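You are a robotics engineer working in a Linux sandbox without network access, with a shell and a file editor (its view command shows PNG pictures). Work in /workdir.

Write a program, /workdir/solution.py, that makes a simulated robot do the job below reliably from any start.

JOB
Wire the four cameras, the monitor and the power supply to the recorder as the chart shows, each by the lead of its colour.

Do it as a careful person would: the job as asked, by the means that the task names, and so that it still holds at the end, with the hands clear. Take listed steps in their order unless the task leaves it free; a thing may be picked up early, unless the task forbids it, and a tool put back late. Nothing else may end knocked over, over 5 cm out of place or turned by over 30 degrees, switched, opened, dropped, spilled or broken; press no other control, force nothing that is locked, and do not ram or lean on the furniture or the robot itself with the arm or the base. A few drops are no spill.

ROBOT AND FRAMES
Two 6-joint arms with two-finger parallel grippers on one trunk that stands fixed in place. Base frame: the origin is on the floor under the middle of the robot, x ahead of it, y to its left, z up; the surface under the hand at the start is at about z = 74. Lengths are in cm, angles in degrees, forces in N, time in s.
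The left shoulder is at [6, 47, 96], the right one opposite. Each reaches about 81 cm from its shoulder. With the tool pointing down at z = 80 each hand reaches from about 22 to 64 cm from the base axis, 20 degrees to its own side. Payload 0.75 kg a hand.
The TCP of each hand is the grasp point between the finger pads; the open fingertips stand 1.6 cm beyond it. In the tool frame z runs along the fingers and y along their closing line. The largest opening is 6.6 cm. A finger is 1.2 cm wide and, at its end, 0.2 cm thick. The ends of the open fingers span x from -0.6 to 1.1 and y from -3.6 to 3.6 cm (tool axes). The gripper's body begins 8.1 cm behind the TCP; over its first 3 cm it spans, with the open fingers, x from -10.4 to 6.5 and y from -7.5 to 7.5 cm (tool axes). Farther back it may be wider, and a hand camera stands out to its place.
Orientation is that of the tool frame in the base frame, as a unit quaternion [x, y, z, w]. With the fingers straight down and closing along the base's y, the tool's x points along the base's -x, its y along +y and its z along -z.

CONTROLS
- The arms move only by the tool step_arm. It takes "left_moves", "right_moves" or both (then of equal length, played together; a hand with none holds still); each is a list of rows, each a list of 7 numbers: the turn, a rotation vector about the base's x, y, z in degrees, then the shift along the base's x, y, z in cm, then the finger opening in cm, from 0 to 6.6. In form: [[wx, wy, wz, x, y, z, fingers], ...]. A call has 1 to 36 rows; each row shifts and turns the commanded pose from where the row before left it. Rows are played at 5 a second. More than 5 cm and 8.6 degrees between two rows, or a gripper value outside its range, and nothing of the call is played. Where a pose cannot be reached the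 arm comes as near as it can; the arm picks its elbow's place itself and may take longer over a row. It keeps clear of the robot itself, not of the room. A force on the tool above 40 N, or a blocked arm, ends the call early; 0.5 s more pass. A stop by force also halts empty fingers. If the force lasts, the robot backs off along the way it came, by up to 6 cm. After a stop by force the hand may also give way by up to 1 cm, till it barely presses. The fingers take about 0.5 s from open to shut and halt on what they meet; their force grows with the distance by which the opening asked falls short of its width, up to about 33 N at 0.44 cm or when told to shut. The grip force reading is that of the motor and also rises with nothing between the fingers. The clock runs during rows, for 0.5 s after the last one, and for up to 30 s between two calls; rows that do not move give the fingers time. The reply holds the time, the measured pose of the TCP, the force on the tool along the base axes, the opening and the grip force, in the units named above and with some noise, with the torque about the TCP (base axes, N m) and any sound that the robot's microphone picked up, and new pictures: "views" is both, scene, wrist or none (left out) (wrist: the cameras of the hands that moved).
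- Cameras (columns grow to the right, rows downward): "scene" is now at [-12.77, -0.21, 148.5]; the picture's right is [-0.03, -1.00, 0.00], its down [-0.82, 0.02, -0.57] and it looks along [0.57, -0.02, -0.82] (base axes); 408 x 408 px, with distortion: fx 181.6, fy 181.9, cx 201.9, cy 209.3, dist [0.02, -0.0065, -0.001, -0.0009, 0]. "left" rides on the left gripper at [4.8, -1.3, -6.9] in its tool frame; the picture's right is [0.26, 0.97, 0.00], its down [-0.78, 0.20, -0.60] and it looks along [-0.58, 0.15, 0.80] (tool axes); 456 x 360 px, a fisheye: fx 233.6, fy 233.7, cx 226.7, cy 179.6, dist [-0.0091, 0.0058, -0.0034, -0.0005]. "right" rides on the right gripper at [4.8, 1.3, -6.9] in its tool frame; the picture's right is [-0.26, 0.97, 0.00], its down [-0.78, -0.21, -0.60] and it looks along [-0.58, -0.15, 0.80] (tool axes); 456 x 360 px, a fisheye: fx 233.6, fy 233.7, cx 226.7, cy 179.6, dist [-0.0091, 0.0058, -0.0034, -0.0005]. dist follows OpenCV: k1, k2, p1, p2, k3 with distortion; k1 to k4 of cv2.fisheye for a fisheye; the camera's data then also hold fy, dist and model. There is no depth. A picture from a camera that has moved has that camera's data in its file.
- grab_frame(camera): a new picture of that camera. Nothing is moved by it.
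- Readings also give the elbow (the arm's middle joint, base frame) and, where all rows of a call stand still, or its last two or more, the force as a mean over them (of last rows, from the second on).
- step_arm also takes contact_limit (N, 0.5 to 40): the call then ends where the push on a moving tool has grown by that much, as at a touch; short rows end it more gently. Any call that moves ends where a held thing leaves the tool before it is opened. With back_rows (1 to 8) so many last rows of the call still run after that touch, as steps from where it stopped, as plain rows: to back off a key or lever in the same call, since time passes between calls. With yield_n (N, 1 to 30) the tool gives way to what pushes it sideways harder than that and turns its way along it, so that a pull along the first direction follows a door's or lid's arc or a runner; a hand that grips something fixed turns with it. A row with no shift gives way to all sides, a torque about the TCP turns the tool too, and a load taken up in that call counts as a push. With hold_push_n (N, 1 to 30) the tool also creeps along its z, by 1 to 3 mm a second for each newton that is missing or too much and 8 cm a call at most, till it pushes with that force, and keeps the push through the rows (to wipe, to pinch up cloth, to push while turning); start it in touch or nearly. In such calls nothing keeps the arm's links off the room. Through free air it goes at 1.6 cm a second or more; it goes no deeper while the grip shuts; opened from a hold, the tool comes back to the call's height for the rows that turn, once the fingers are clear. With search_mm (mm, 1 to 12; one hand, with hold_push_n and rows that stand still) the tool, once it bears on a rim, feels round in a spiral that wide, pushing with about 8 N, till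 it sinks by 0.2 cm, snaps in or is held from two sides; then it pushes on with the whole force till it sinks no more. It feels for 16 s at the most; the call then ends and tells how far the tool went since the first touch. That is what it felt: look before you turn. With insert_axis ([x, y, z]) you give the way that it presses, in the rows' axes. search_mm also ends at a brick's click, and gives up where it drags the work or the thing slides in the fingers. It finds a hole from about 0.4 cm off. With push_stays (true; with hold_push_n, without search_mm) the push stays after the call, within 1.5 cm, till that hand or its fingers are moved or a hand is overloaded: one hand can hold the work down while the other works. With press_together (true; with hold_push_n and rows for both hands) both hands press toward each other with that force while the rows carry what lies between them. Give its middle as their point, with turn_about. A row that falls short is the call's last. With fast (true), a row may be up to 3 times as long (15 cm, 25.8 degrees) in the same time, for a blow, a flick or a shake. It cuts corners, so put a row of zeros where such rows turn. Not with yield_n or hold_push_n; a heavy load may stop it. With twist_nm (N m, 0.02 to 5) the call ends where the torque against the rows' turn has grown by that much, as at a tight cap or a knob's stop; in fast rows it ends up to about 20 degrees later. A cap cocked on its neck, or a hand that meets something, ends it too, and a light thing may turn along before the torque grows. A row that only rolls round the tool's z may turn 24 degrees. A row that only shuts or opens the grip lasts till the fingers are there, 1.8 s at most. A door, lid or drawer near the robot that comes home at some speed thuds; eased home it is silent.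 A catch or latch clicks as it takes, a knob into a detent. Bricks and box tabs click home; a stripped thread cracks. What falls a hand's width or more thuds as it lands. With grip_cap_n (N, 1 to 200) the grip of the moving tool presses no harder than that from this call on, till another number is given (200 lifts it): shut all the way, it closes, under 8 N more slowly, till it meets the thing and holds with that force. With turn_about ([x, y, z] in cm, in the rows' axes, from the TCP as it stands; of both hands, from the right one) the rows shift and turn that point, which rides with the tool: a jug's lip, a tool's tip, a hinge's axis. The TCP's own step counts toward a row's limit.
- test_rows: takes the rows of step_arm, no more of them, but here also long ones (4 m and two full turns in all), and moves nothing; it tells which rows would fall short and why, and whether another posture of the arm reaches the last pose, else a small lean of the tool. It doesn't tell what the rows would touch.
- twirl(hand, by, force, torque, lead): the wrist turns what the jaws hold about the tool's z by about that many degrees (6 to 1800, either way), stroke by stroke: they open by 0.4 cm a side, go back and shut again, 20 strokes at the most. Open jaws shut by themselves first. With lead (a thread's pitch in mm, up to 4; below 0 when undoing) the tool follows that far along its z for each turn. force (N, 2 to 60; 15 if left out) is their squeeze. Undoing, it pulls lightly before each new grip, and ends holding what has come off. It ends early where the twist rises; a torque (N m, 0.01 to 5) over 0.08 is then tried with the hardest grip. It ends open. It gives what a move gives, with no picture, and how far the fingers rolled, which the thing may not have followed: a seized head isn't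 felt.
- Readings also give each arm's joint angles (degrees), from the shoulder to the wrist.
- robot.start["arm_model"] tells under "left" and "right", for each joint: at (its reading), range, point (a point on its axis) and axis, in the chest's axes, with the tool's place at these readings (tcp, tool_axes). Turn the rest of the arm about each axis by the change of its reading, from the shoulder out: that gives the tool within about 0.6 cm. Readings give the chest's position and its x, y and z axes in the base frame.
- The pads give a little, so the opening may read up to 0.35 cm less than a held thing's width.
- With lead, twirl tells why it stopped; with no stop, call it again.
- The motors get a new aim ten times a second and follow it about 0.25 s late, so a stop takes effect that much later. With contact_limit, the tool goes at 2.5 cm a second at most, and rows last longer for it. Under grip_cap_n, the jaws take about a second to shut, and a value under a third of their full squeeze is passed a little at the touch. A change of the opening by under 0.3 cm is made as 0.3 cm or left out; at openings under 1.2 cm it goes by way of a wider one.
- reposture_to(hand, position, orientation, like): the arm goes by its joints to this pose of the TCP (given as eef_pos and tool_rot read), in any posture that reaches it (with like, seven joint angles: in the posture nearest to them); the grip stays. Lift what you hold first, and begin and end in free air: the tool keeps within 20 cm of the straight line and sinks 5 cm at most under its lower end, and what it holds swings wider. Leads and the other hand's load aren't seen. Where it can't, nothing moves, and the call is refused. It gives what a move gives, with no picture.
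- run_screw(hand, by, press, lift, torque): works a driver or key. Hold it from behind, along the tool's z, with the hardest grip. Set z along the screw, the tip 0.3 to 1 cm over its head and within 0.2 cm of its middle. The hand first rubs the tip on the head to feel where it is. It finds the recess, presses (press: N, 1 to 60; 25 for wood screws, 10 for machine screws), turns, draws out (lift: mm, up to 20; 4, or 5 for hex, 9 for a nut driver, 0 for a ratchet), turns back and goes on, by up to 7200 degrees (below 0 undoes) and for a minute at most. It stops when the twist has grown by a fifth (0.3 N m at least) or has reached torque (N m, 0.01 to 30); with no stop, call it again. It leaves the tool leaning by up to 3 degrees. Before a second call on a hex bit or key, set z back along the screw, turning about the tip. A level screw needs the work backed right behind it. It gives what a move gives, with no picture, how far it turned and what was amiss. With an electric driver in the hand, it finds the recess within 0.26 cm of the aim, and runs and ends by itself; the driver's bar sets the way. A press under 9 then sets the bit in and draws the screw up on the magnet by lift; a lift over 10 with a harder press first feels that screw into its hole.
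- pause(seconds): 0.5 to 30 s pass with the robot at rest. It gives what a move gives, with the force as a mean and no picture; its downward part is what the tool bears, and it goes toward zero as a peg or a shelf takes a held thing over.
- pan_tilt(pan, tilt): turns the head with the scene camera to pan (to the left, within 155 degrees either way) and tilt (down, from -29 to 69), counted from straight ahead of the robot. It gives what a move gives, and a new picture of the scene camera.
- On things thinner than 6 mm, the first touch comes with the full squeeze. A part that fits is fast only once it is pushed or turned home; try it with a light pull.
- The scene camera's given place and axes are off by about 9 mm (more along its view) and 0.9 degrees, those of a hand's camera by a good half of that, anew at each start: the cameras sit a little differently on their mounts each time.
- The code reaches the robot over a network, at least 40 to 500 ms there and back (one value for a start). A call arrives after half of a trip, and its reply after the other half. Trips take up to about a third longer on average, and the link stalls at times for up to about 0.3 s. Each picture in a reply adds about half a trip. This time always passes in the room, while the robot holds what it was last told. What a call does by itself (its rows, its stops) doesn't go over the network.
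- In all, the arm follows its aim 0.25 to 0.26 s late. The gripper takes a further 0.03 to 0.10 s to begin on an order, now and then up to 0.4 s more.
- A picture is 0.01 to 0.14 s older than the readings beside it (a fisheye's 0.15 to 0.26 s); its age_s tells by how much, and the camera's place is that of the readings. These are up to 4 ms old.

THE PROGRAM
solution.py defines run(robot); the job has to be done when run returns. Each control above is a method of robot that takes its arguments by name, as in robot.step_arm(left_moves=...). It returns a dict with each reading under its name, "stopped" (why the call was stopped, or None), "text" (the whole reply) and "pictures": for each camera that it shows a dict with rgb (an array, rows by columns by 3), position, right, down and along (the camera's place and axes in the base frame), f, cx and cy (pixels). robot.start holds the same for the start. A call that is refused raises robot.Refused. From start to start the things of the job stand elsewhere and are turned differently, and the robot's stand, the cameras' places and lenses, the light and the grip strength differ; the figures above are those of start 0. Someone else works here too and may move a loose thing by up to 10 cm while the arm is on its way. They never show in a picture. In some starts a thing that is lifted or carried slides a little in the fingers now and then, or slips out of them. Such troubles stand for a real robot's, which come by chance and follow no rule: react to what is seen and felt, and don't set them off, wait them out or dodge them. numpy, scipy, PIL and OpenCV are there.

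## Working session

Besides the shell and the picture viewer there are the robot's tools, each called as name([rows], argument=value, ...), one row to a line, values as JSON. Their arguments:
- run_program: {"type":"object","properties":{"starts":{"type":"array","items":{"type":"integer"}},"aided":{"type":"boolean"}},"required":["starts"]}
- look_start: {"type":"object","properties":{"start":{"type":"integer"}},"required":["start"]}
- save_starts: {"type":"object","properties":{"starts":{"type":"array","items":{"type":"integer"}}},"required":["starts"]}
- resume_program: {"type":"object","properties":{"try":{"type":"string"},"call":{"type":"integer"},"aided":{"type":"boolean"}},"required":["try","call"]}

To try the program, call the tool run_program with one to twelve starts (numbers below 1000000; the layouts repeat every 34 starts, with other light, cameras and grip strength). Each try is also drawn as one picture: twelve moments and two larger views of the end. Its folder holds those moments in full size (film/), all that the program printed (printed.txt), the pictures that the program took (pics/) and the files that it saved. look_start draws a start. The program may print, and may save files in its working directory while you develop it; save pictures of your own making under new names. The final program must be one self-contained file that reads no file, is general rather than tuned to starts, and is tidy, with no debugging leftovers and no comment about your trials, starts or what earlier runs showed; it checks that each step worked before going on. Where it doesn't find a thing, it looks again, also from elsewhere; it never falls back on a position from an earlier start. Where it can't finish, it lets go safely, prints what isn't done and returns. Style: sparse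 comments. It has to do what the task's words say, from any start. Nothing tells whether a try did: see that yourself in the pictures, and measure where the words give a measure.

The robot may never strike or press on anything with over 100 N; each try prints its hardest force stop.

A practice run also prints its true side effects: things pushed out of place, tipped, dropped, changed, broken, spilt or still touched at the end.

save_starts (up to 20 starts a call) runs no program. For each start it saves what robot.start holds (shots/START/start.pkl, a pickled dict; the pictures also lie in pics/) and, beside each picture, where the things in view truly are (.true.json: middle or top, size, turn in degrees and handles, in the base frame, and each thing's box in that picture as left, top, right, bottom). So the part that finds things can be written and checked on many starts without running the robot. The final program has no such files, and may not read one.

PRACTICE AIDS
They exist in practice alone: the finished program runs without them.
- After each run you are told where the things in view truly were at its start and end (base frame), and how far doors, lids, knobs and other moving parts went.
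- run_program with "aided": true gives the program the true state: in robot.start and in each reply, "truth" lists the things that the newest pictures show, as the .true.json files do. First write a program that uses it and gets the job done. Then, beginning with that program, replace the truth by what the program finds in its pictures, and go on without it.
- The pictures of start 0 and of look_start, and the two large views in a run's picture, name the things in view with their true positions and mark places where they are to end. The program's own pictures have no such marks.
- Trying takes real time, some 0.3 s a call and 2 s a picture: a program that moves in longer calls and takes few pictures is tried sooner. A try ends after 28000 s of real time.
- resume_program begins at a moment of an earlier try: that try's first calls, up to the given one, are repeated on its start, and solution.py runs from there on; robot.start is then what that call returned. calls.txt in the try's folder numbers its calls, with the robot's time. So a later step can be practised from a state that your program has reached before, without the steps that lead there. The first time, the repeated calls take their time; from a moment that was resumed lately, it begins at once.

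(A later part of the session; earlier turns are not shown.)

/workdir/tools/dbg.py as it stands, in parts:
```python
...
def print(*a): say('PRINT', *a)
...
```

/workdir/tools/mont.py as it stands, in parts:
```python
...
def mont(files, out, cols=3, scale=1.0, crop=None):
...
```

```bash
cd /workdir && cat src/5_arm.py; cat src/2_model.py | head -40; cat tools/dbg.py
```

```text
# ---------------------------------------------------------------- arms

WRIST = 20
PLATE_FRONT, PLATE_TOP = 17.3, 84.1
TRAVEL_Z = 11
# x, y to the hand's side, z, pitch, opening
CALIBRATION_POSES = ((-17, 15, 17, 12, 6.6), (-11, 10, 9, 25, 4), (-14, 19, 13, 18, 6.6), (-18, 6, 19, 8, 5),
                     (-14, 8, 12, 22, 6.6), (-19, 12, 22, 15, 3))


class Trouble(Exception):
    """A step did not work; the caller may look again and retry."""


@contextlib.contextmanager
def reported():
    try:
        yield
    except Trouble as trouble:
        print(trouble)


def hand_pose(p, yaw=0., pitch=0., roll=0.):
    """Tool pose with the camera behind, fingers swung forward from straight down by pitch."""
    return facing(p, yaw, 0, roll) @ facing(rise=pitch) @ DOWN


def blend(A, B, laps):
    """The way from A to B as a function of 0..1, and its length in rows; laps adds whole turns about the vertical."""
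    yaws = [angles(T @ DOWN)[0] for T in (A, B)]
    tilts = [gap(np.eye(4), facing(yaw=-yaw) @ T @ DOWN)[3:] for yaw, T in zip(yaws, (A, B))]
    swing, lean, shift = wrap(yaws[1] - yaws[0]) + 360 * laps, tilts[1] - tilts[0], B[:3, 3] - A[:3, 3]
    way = lambda s: facing(A[:3, 3] + s * shift, yaws[0] + s * swing) @ pose(R=turn(tilts[0] + s * lean)) @ DOWN
    return way, norm(shift), abs(swing) + norm(lean)


class Arm:
    def __init__(self, rig, name):
        self.rig, self.name, self.side = rig, name, 1 if name == 'left' else -1
        self.bias, self.mount, self.cornered = np.zeros(6), None, False
        self.update(rig.robot.start)
        self.grip = min(self.width, 6.6)

    def update(self, reply):
        get = lambda key: reply[self.name + '_' + key]
        self.read = pose(get('eef_pos'), Rotation.from_quat(get('tool_rot')).as_matrix())
        self.q = np.array(get('joint angles'), float)[self.chain.used]
        self.width = get('grip_width')

    @property
    def chain(self):
        return self.rig.calibration.chains[self.name]

    @property
    def tool(self):
        return nudged(self.rig.calibration.tool(self.name, self.q, self.read), self.bias)

    def slack(self, q):
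        """Degrees left to the nearest joint limit."""
        return min((q - self.chain.range[:, 0]).min(), (self.chain.range[:, 1] - q).min())

    def posture(self, T):
        """Joint readings for a tool pose in the arm's usual posture, or None."""
        base = self.rig.calibration.parts(self.name)[0] @ T
        out = mapped(base, (0, 0, -WRIST)) - self.chain.points[1]
        swing = -np.degrees(np.arctan2(out[1], out[0]))
        seed = np.array([swing * self.side, 25, 85, 0, 60, wrap(swing + angles(base @ DOWN)[0]) * self.side])
        q = self.rig.calibration.joints(self.name, T, seed) if norm(out) < 62 else None
        return None if q is None or self.slack(q) < 8 or q[4] < 4 else q

    def strain(self, T, opening=3.):
        """How awkward a tool pose is for this arm: 0 if easy, infinite if out of reach."""
        q = self.posture(T)
        if q is None or q[2] < 32 or q[4] < 13:
            return np.inf
        # The robot keeps the hand as it reads it off its own plate; the true hand has to stay off as well.
        tools = self.chain.forward(q), self.rig.calibration.parts(self.name)[0] @ T
        P = np.vstack([mapped(tool, np.vstack([RAILS, finger_points(opening)])) for tool in tools])
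        room = np.maximum(P[:, 0] - PLATE_FRONT, P[:, 2] - PLATE_TOP).min()
        if room < 0:
            return np.inf
        return max(0, 80 - q[2]) / 20 + max(0, 25 - q[4]) / 6 + max(0, 20 - self.slack(q)) / 12 + 3 * max(0, .8 - room)

    def straight(self, A, B, q, stride):
        """Joint readings, a row apart, along the straight line from A to B; None if the arm can't follow or its wrist would flip."""
        for laps in (0, -1, 1):
            way, length, swing = blend(A, B, laps)
            count, leg = int(max(1, np.ceil(length / stride), np.ceil(swing / 7.5))), [q]
            for s in np.arange(1, count + 1) / count:
                step = self.rig.calibration.joints(self.name, nudged(way(s), -self.bias), leg[-1])
                if step is None or step[4] < 2 or self.slack(step) < min(3, self.slack(q) - .5):
                    break
                parts = int(np.ceil(abs(step - leg[-1]).max() / 12 + 1e-6))
                leg += list(np.linspace(leg[-1], step, parts + 1)[1:])
            else:
                return leg[1:]

    def curved(self, A, B, q, stride):
        """The way by the joints into the usual posture; None unless it keeps the hand up and off the devices."""
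        goal = self.posture(nudged(B, -self.bias))
        if goal is not None and q[4] > -3:
            count = int(max(abs(goal - q).max() / 7, norm(gap(A, B)[:3]) / stride)) + 1
            leg = list(np.linspace(q, goal, count + 1)[1:])
            way = [self.rig.calibration.tool(self.name, step, self.chain.forward(step)) for step in leg]
            if all(T[2, 3] > min(A[2, 3], B[2, 3], 8) - 1 and clearance(T, self.width, ()) > 0 for T in way):
                return leg

    def route(self, targets, stride):
        A, route = self.tool, [self.q]
        for B in targets:
            leg = self.straight(A, B, route[-1], stride) or self.curved(A, B, route[-1], stride)
            if leg is None:
                return None
            A, route = B, route + leg
        return route[1:]

    def rows(self, route, grip, start=None):
        poses, rows = [self.read if start is None else start] + [self.chain.forward(q) for q in route], []
        for A, B in zip(poses, poses[1:]):
            step = gap(A, B)
            parts = int(max(1, np.ceil(norm(step[:3]) / 4.8), np.ceil(norm(step[3:]) / 8.4)))
            rows += [[*(step[3:] / parts), *(step[:3] / parts), grip]] * parts
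        return rows

    def play(self, rows):
        for i in range(0, len(rows), 36):
            moves = {self.name + '_moves': [[float(v) for v in row] for row in rows[i:i + 36]]}
            reply = self.rig.call(self.rig.robot.step_arm, views='none', **moves)
            if reply['stopped']:
                break
        self.grip = rows[-1][6]
        return reply

    def move(self, *targets, grip=None, stride=3., rest=1):
        """One pass through the targets. Where the robot's plate is in the way, the hand backs off it."""
        grip = self.grip if grip is None else grip
        if norm(gap(self.tool, targets[-1])[:3]) > 6:
            self.bias = np.zeros(6)
        route = self.route(targets, stride)
        if route is None:
            self.cornered = True
            raise Trouble('the %s hand cannot reach' % self.name)
        if "robot's body" in self.play(self.rows(route, grip) + [[0] * 6 + [grip]] * rest)['text']:
            self.play([[0, 0, 0, .6, 0, .6, grip]])

    def go(self, *targets, within=.8, tries=3, **options):
        """Moves through the targets and trims the end pose."""
        for _ in range(tries):
            self.move(*targets, **options)
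            targets, miss = targets[-1:], gap(self.tool, targets[-1])
            if norm(miss[:3]) < within and norm(miss[3:]) < 1 + 4 * within:
                return
        if norm(miss[:3]) > within + 1:
            raise Trouble('the %s hand was held up' % self.name)

    def unwind(self):
        """Lifts the open hand and takes the arm back to its usual posture, high over the table."""
        self.cornered, self.bias, like = False, np.zeros(6), np.zeros(7)
        self.play([[0, 0, 0, 0, 0, 2, self.grip]] * int(np.clip((21 - self.tool[2, 3]) / 2, 1, 9)))
        q = self.posture(hand_pose((-15, 15 * self.side, 21)))
        if q is not None:
            like[self.chain.used], T = q, self.chain.forward(q)
            self.rig.call(self.rig.robot.reposture_to, hand=self.name, position=T[:3, 3].tolist(),
                          orientation=Rotation.from_matrix(T[:3, :3]).as_quat().tolist(), like=like.tolist())

    def raised(self):
        return shifted(self.tool, (0, 0, max(0, TRAVEL_Z - self.tool[2, 3])))

    def set_grip(self, grip):
        for _ in range(3):
            if not self.play([[0] * 6 + [grip]] * 2)['stopped']:
                break

    def picture(self):
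        view = View(self.rig.robot.grab_frame(camera=self.name)['pictures'][self.name])
        self.read = view.stated @ inv(self.stated_mount)
        return view

    def look(self, view=None):
        """A placed picture from this hand. It also refreshes the calibration."""
        view, calibration = view or self.picture(), self.rig.calibration
        mask_fingers(view, self.mount, self.width)
        tool, view.edges = calibration.fit(view, self.name, self.q, self.read, self.mount)
        self.bias = gap(calibration.tool(self.name, self.q, self.read), tool)
        view.T = tool @ self.mount
        table = table_colour(view)
        self.table = self.table if table is None else table
        view.tints = tints(view, self.table)
        return view


class Rig:
    def __init__(self, robot):
        self.robot, self.time, self.snaps = robot, 0, 0
        self.calibration = Calibration(robot.start, self.locate_bench())
        self.arms = [Arm(self, name) for name in HANDS]

    def call(self, control, **arguments):
        try:
            reply = control(**arguments)
        except self.robot.Refused as refusal:
            raise Trouble('a move was refused: %s' % refusal)
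        self.time = reply['t']
        self.snaps += 'snap' in str(reply.get('heard'))
        for arm in self.arms:
            arm.update(reply)
        return reply

    def locate_bench(self):
        bench = find_bench(View(self.robot.start['pictures']['scene']))
        for pan, tilt in ((0, 48), (12, 42), (-12, 42)):
            if bench is None:
                bench = find_bench(View(self.robot.pan_tilt(pan=pan, tilt=tilt)['pictures']['scene']))
        if bench is None:
            raise Trouble('the chart is not in sight')
        return bench

    def calibrate(self, arm):
        """Finds the camera's seat on the hand and the arm's errors."""
        first = View(self.robot.start['pictures'][arm.name])
        reading = pose(self.robot.start[arm.name + '_eef_pos'], Rotation.from_quat(self.robot.start[arm.name + '_tool_rot']).as_matrix())
        arm.stated_mount, arm.table = inv(reading) @ first.stated, np.array([170., 160, 150])
        seen, good = [(first, arm.width)], 0
        for x, y, z, pitch, grip in CALIBRATION_POSES:
            arm.go(hand_pose((x, y * arm.side, z), 0, pitch), grip=grip, within=2, rest=2)
            view = arm.picture()
            seen.append((view, arm.width))
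            arm.mount = find_mount(seen, arm.stated_mount)
            if arm.mount is not None:
                clear = view.clear.copy()
                good += arm.look(view).edges >= 70
                view.clear = clear
            if good >= 2:
                return
        raise Trouble('the %s camera does not make out the bench' % arm.name)

    def park(self, arm, grip=None):
        """Lifts the hand and takes it out to its own side."""
        spot = inv(self.calibration.parts(arm.name)[0]) @ hand_pose((27, 40 * arm.side, 98))
        arm.go(arm.raised(), spot, within=3, grip=grip)


# ---------------------------------------------------------------- shapes of the things

PORT_Z = 3.6
HOLES = {'network': (1.33, .94), 'video': (1.54, .59), 'power': (.62, .62)}
PORTS = {'monitor': ('video', 32.5), 'CAM A': ('network', 24.), 'CAM B': ('network', 16.5), 'VIDEO': ('video', 9.4),
         'CH 1': ('network', 5.4), 'CH 2': ('network', 1.8), 'CH 3': ('network', -1.8), 'CH 4': ('network', -5.4),
         '48 V': ('power', -9.4), 'CAM C': ('network', -16.5), 'CAM D': ('network', -24.), 'supply': ('power', -32.5)}
TABLE_FRONT, TABLE_SIDE, DEVICE_TOP = -27.9, 38.8, 6.27
CHART = facing((32.3, -.8, 15.82), rise=-20)
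SWATCH_MIX = ((.33, .33, .33), (-.6, 0, 1.2), (.8, .6, -.8), (-.8, .7, .7), (1.1, -.8, .3))


def bench_edges():
    rows = []
    for kind, y in PORTS.values():
        if kind == 'power':
            a = np.arange(10) * np.pi / 5
            n = np.c_[0 * a, np.cos(a), np.sin(a)]
            rows.append(np.c_[(0, y, PORT_Z) + HOLES[kind][0] / 2 * n, np.cross((1, 0, 0), n), n, np.tile(GREY, (10, 1))])
        else:
            rows.append(outline(y, PORT_Z, *HOLES[kind], 1, 4, 3 if kind == 'network' else 2))
    rows += [outline(0, 3.515, 23.05, 5.06, -1, 24, 6), outline(32.5, 3.515, 6.41, 5.06, -1, 8, 6)]
    for y, w, count in ((0, 23, 24), (32.3, 6.6, 8), (-32.3, 6.6, 8)):
        rows.append(edge((0, y - w / 2, 0), (0, y + w / 2, 0), (0, 0, -1), count))
    for y in (24, 16.5, -16.5, -24):
        rows.append(edge((0, y - 3, DEVICE_TOP), (0, y + 3, DEVICE_TOP), (0, 0, 1), 7))
    for i, mix in enumerate(SWATCH_MIX):
        rows.append(carried(CHART, outline(0, 3.6 * i, 16.32, 2.42, 1, 6, 2, mix)))
    for s in (-1, 1):
        rows.append(edge((TABLE_FRONT, s * TABLE_SIDE, 0), (0, s * TABLE_SIDE, 0), (0, -s, 0), 16))
    rows.append(edge((TABLE_FRONT, -TABLE_SIDE, 0), (TABLE_FRONT, TABLE_SIDE, 0), (1, 0, 0), 36))
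    rows.append(edge((16.7, -11, 6.2), (16.7, 11, 6.2), (1, 0, 0), 12))
    return np.vstack(rows)


def finger_edges(width):
    a, b = (.88, -.02, 1.53), (-.09, -.02, 1.53)
    E = np.vstack([edge(b, (-1.73, .43, -3.06), (-1, -1, 0), 24, .035), edge(a, b, (0, 0, 1), 5, .2),


import pickle, time, traceback, zlib
np.set_printoptions(precision=2, suppress=True, linewidth=190)
LOG = []; CALLS = []; TXT = []; SPY = None
def say(*a): TXT.append('%3d %4.0f ' % (SPY.n, SPY.t) + ' '.join(str(x) for x in a))
class Spy:
    def __init__(s, robot): s.r = robot; s.start = robot.start; s.Refused = robot.Refused; s.n = 0; s.t = 0; s.last = robot.start; s.truth = robot.start.get('truth'); CALLS.append(('start', {}, robot.start))
    def __getattr__(s, name):
        def call(**kw):
            rep = getattr(s.r, name)(**kw); s.n += 1; s.last = rep; s.t = rep.get('t', s.t)
            CALLS.append((name, kw, {k: v for k, v in rep.items() if k != 'pictures'}))
            t = [l for l in rep['text'].split('\n') if l.startswith(('heard', 'the right tool', 'the left tool'))]
            if rep.get('stopped') or t: say('   .', ' | '.join(t), (rep.get('stopped') or '')[:110])
            if rep.get('truth'): s.truth = rep['truth']
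            return rep
        return call
def f6(T): return np.r_[T[:3, 3], angles(T)]
def fmt(x):
    if isinstance(x, np.ndarray) and x.shape == (4, 4): return '[%.2f %.2f %.2f | %.0f %.0f %.0f]' % tuple(f6(x))
    if isinstance(x, Grasp): return '<%s p%d l%d f%d s%.1f o%.1f>' % (x.arm.name, x.pitch, x.lean, x.flip, x.slide, x.opening)
    if isinstance(x, set) or callable(x): return ''
    if isinstance(x, Held): return 'held %.2f' % x.width
    if isinstance(x, (tuple, list)): return '(' + ' '.join(map(fmt, x)) + ')'
    if isinstance(x, np.ndarray) and x.size > 8: return '..'
    if isinstance(x, float): return '%.2f' % x
    if isinstance(x, Arm): return x.name
    return str(x)
def trace(cls, name, after=None):
    f = getattr(cls, name)
    def g(s, *a, **k):
        try: r = f(s, *a, **k)
        except Trouble as e:
            if not getattr(e, 'said', 0): say('!!', name, fmt(a), e); e.said = 1
            raise
        say(name, fmt(a), '->', after(s, r, *a) if after else fmt(r)); return r
    setattr(cls, name, g)
_look = Arm.look
def look(s, view=None):
    v = _look(s, view); d = {k: x for k, x in v.__dict__.items() if k != 'tints'}; d['rgb'] = d['rgb'].astype(np.uint8); d['clear'] = d['clear'].astype(np.uint8); d['table'] = s.table
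    v.no = len(LOG); LOG.append(dict(view=d, n=SPY.n, hand=s.name, fits=[], q=s.q, read=s.read, width=s.width, mount=s.mount, truth=SPY.truth, bench=s.rig.calibration.parts('left')[0]))
    say('  view', v.no, s.name, fmt(s.tool @ DOWN), 'edges', v.edges, 'bias', s.bias); return v
Arm.look = look
_best = best_sighting
def note_fit(view, colour, guess, sd, s, more=''):
    LOG[view.no]['fits'].append((colour, guess, sd, s.T, s.score))
    tr = ''
    c = [t for t in (SPY.truth or []) if colour in t['name'] and 'plug' in t['name']]
    if c:
        B = inv(LOG[-1]['bench']); t = min(c, key=lambda t: norm(mapped(B, t['centre']) - s.T[:3, 3])); tr = 'true %s %d %d' % (mapped(B, t['centre']).round(1), wrap(t['yaw'] + 90), t['tilt'] - 90)
    say('    fit v%d' % view.no, colour, fmt(s.T), 'score %.2f (m %.2f f %.2f s %.2f sh %.2f)' % (s.score, s.match, s.filled, s.spilt, s.shown), more, tr)
def best_sighting(view, colour, guesses, sd):
    s = _best(view, colour, guesses, sd); note_fit(view, colour, guesses[0], sd, s); return s
for _n in ('find', 'pick', 'lay', 'plug_in', 'shift', 'inspect', 'secure'): trace(Job, _n)
trace(Job, 'take', lambda s, r, g, *a: '%s width %.2f tool %s' % (fmt(r), g.arm.width, fmt(g.arm.tool @ inv(g.tool(r)) @ levelled(r))))
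for _n in ('direct', 'relocation', 'swing'): trace(Planner, _n)
trace(Held, 'fit_for', lambda s, r, *a: '%s tip %s rel %s' % (r, mapped(inv(s.H), (.4, 0, 1.53)), angles(inv(s.H) @ DOWN).round()))
TIME_LIMIT = 1900
trace(Job, 'survey', lambda s, r, *a: '')
_gs = gripped_sighting
def gripped_sighting(view, colour, P, trust):
    s, shows = _gs(view, colour, P, trust); note_fit(view, colour, P, 'held', s, 'shows %.1f' % shows); return s, shows
WAY = []; _steer = Held.steer
def steer(s, route):
    try: return _steer(s, route)
    finally: y = min((p[1] for p in PORTS.values()), key=lambda y: abs(y - s.tip[1])); WAY.append('%.2f %.2f %.2f' % tuple(s.tip - (0, y, PORT_Z)) + (' <%.0f %.0f %.0f>' % tuple(angles(s.pose)) if abs(angles(s.pose)).max() > 1.5 else '') + ('!' if SPY.last['stopped'] else ''))
Held.steer = steer
def way(s, r, *a):
    t = '%s %s' % (r, ' | '.join(WAY)); WAY.clear(); return t
for _n in ('enter', 'push_home'): trace(Held, _n, way)
CKS = []; _advance = Job.advance
def advance(s, colour, port, misses):
    say('== advance', colour, port, misses); return _advance(s, colour, port, misses)
Job.advance = advance
_print = print
def print(*a): say('PRINT', *a)
_job = Job.__init__
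def jobinit(s, *a, **k):
    global JOB; JOB = s; _job(s, *a, **k)
Job.__init__ = jobinit
_run = run
def run(robot):
    global SPY; SPY = Spy(robot); t0 = time.process_time()
    try: _run(SPY)
    except Exception: say(traceback.format_exc()); _print(traceback.format_exc()[-400:])
    finally:
        _print('seated', len(JOB.seated), 'missing', sorted(set(PORTS) - set(JOB.seated)), 'troubles', sum('!!' in l for l in TXT), 'shifts', sum(' shift (' in l for l in TXT), 'cpu %.0f' % (time.process_time() - t0))
        pickle.dump(LOG, open('log.pkl', 'wb')); pickle.dump(CALLS, open('calls.pkl', 'wb')); open('trace.txt', 'w').write('\n'.join(TXT) + '\n')
```

View /workdir/runs/051_start113/film.png

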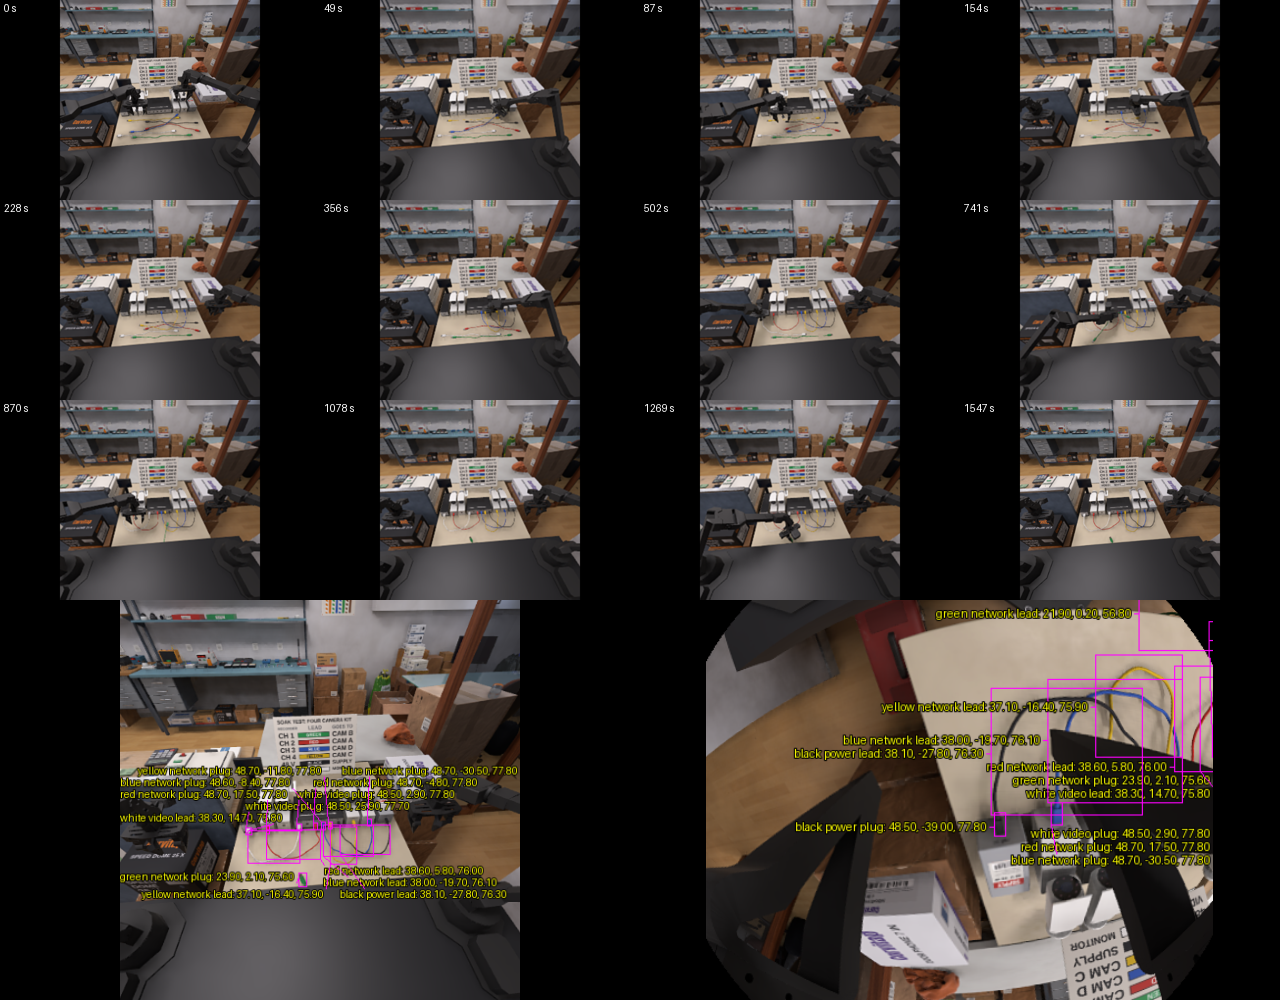

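```bash
cd /workdir && cat tools/mont.py; ls runs/051_start113/film; ls runs/051_start113/pics | head -8; head -c 1500 runs/051_start113/calls.txt; cat runs/051_start113/printed.txt | head -5; python3 -c "
from PIL import Image
print(Image.open('runs/051_start113/film/07_741s.png').size)"
```

```text
import sys, cv2, numpy as np
def mont(files, out, cols=3, scale=1.0, crop=None):
    ims=[]
    for f in files:
        im=cv2.imread(f) if isinstance(f,str) else f
        if crop: im=im[crop[1]:crop[3],crop[0]:crop[2]]
        im=cv2.resize(im,None,fx=scale,fy=scale,interpolation=cv2.INTER_CUBIC)
        ims.append(im)
    h=max(i.shape[0] for i in ims); w=max(i.shape[1] for i in ims)
    rows=(len(ims)+cols-1)//cols
    M=np.zeros((rows*h,cols*w,3),np.uint8)
    for k,i in enumerate(ims):
        M[k//cols*h:k//cols*h+i.shape[0],k%cols*w:k%cols*w+i.shape[1]]=i
    cv2.imwrite(out,M)
if __name__=='__main__':
    out,cols,scale=sys.argv[1],int(sys.argv[2]),float(sys.argv[3])
    mont(sys.argv[4:],out,cols,scale)
00_0s.png
01_49s.png
02_87s.png
03_154s.png
04_228s.png
05_356s.png
06_502s.png
07_741s.png
08_870s.png
09_1078s.png
10_1269s.png
11_1547s.png
000_left.json
000_left.png
000_right.json
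000_right.png
000_scene.json
000_scene.png
005_left.json
005_left.png
1 3.0 s step_arm
2 6.2 s step_arm
3 9.7 s step_arm
4 9.9 s grab_frame
5 12.3 s step_arm
6 12.5 s grab_frame
7 15.4 s step_arm
8 15.6 s grab_frame
9 18.9 s step_arm
10 21.4 s step_arm
11 21.6 s grab_frame
12 24.1 s step_arm
13 24.2 s grab_frame
14 27.3 s step_arm
15 27.5 s grab_frame
16 29.5 s step_arm
17 29.7 s grab_frame
18 32.2 s step_arm
19 35.6 s step_arm
20 35.8 s grab_frame
21 39.5 s step_arm
22 42.4 s step_arm
23 42.5 s grab_frame
24 46.6 s step_arm
25 46.8 s grab_frame
26 48.6 s step_arm
27 48.8 s grab_frame
28 50.8 s step_arm
29 51.9 s step_arm
30 53.1 s step_arm
31 57.1 s step_arm
32 57.2 s grab_frame
33 59.7 s step_arm
34 59.8 s grab_frame
35 62.4 s step_arm
36 64.9 s step_arm
37 67.5 s step_arm
38 69.9 s step_arm
39 71.4 s step_arm
40 72.9 s step_arm
41 74.4 s step_arm
42 75.8 s step_arm
43 77.3 s step_arm
44 78.6 s step_arm
45 80.3 s step_arm
46 83.2 s step_arm
47 86.8 s step_arm
48 87.0 s grab_frame
49 90.8 s step_arm
50 95.5 s step_arm
51 95.7 s grab_frame
52 97.6 s step_arm
53 97.7 s grab_frame
54 99.5 s step_arm
55 105.4 s step_arm
56 110.1 s step_arm
57 110.3 s grab_frame
58 112.7 s step_arm
59 112.8 s grab_frame
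60 115.5 s step_arm
61 118.0 s step_arm
62 120.4 s step_arm
63 123.0 s step_arm
64 124.5 s step_arm
65 126.0 s step_arm
66 127.5 s step_arm
67 128.9 s step_arm
68 131.0 s step_arm
69 132.7 s step_arm
70 135.6 s step_arm
71 135.8 s grab_frame
72 138.3 s step_arm
73 141.5 s step_arm
74 141.7 s grab_frame
75 145.2 s step_arm
76 148.1 s step_arm
77 148.the red plug is not where it seemed to be
the white plug slipped out
the white plug does not go into VIDEO
there is no room for the hand
there is no room for the hand
(640, 400)
```

```bash
cd /workdir && cat > tools/seq.py <<'EOF'
# usage: seq.py RUN t0 t1 n [cols scale] -> v/a.png: n program pictures between two times, turned upright, with call and time
import sys, glob, os, cv2, numpy as np
sys.path.insert(0,'tools'); from mont import mont
run,t0,t1,n=sys.argv[1],float(sys.argv[2]),float(sys.argv[3]),int(sys.argv[4])
cols=int(sys.argv[5]) if len(sys.argv)>5 else 4; scale=float(sys.argv[6]) if len(sys.argv)>6 else 1
T={}
for l in open('runs/%s/calls.txt'%run):
    p=l.split()
    if p and p[0].isdigit(): T[int(p[0])]=float(p[1])
fs=[]
for f in glob.glob('runs/%s/pics/*.png'%run):
    k=int(os.path.basename(f).split('_')[0])
    t=T.get(k-1,0)
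    if t0<=t<=t1: fs.append((k,t,f))
fs.sort(); print(len(fs),'pictures')
if len(fs)>n: fs=[fs[int(round(i))] for i in np.linspace(0,len(fs)-1,n)]
ims=[]
for k,t,f in fs:
    im=cv2.imread(f)
    if 'scene' not in f: im=np.ascontiguousarray(im[::-1,::-1])
    cv2.putText(im,'%d %s %.0fs'%(k,f.split('_')[-1][0],t),(4,20),0,.7,(0,255,255),2)
    ims.append(im)
mont(ims,'v/a.png',cols,scale)
EOF
python3 tools/seq.py 051_start113 480 860 20 5 .8
```

```text
44 pictures
```

View /workdir/v/a.png

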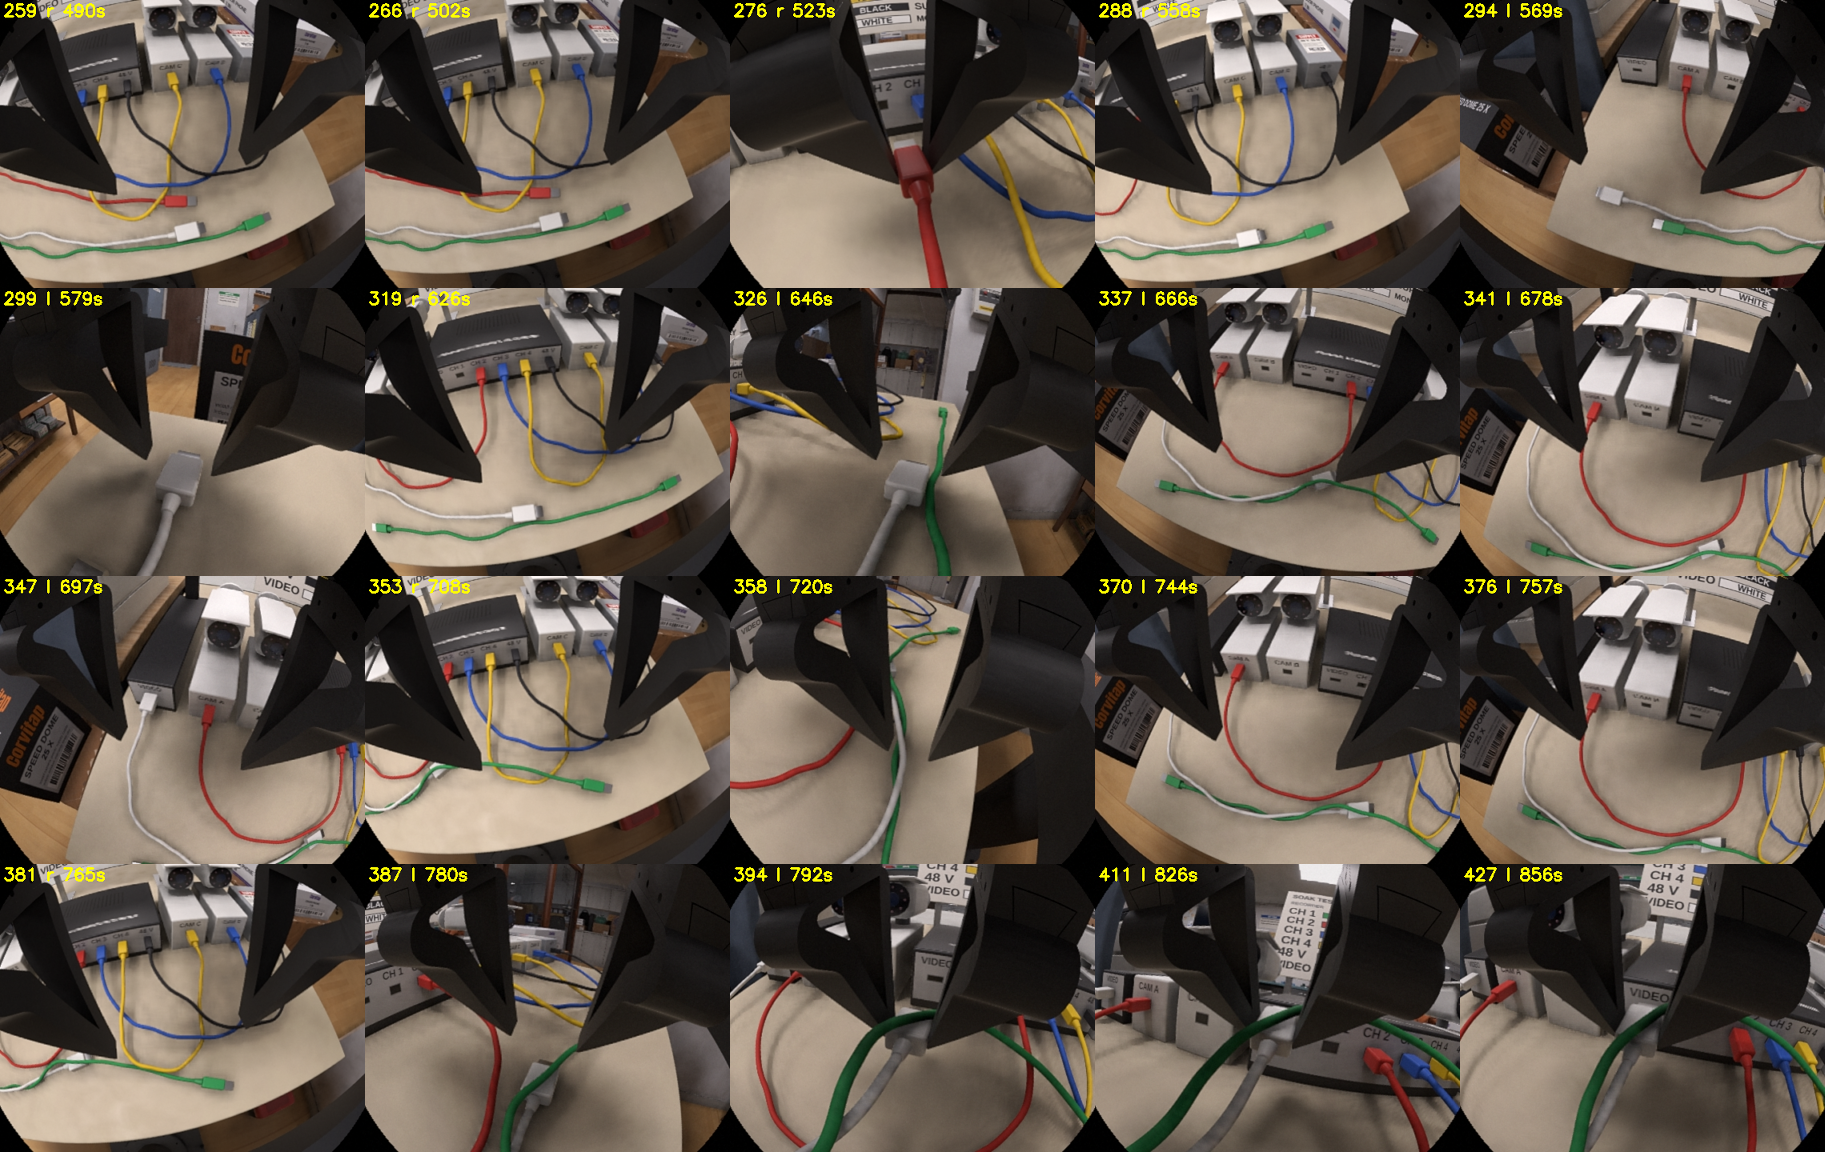

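```bash
cd /workdir && python3 tools/seq.py 051_start112 0 1250 30 6 .66
```

```text
193 pictures
```

View /workdir/v/a.png

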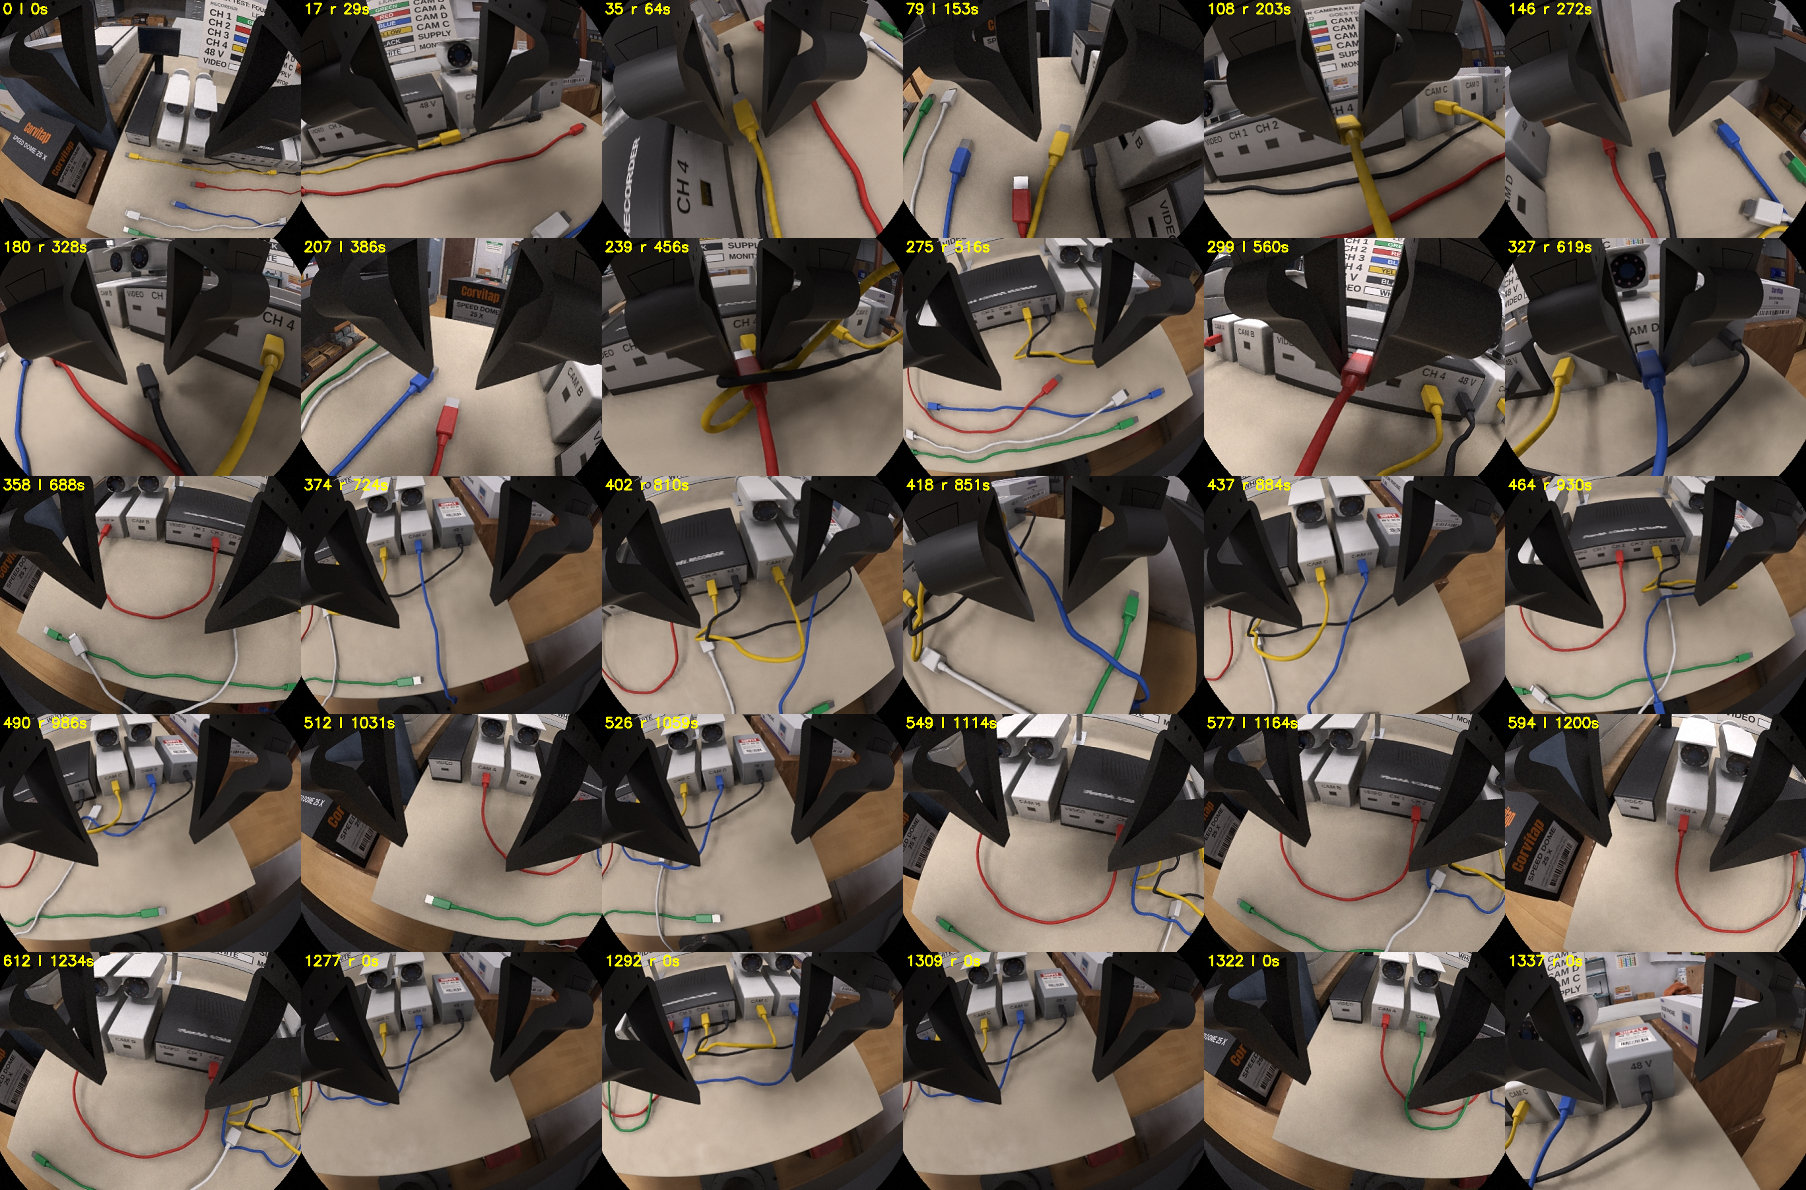

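```bash
cd /workdir && sed -i 's/t=T.get(k-1,0)/t=T.get(k-1,9999)/' tools/seq.py && python3 tools/seq.py 051_start140 250 1500 36 6 .66
```

```text
145 pictures
```

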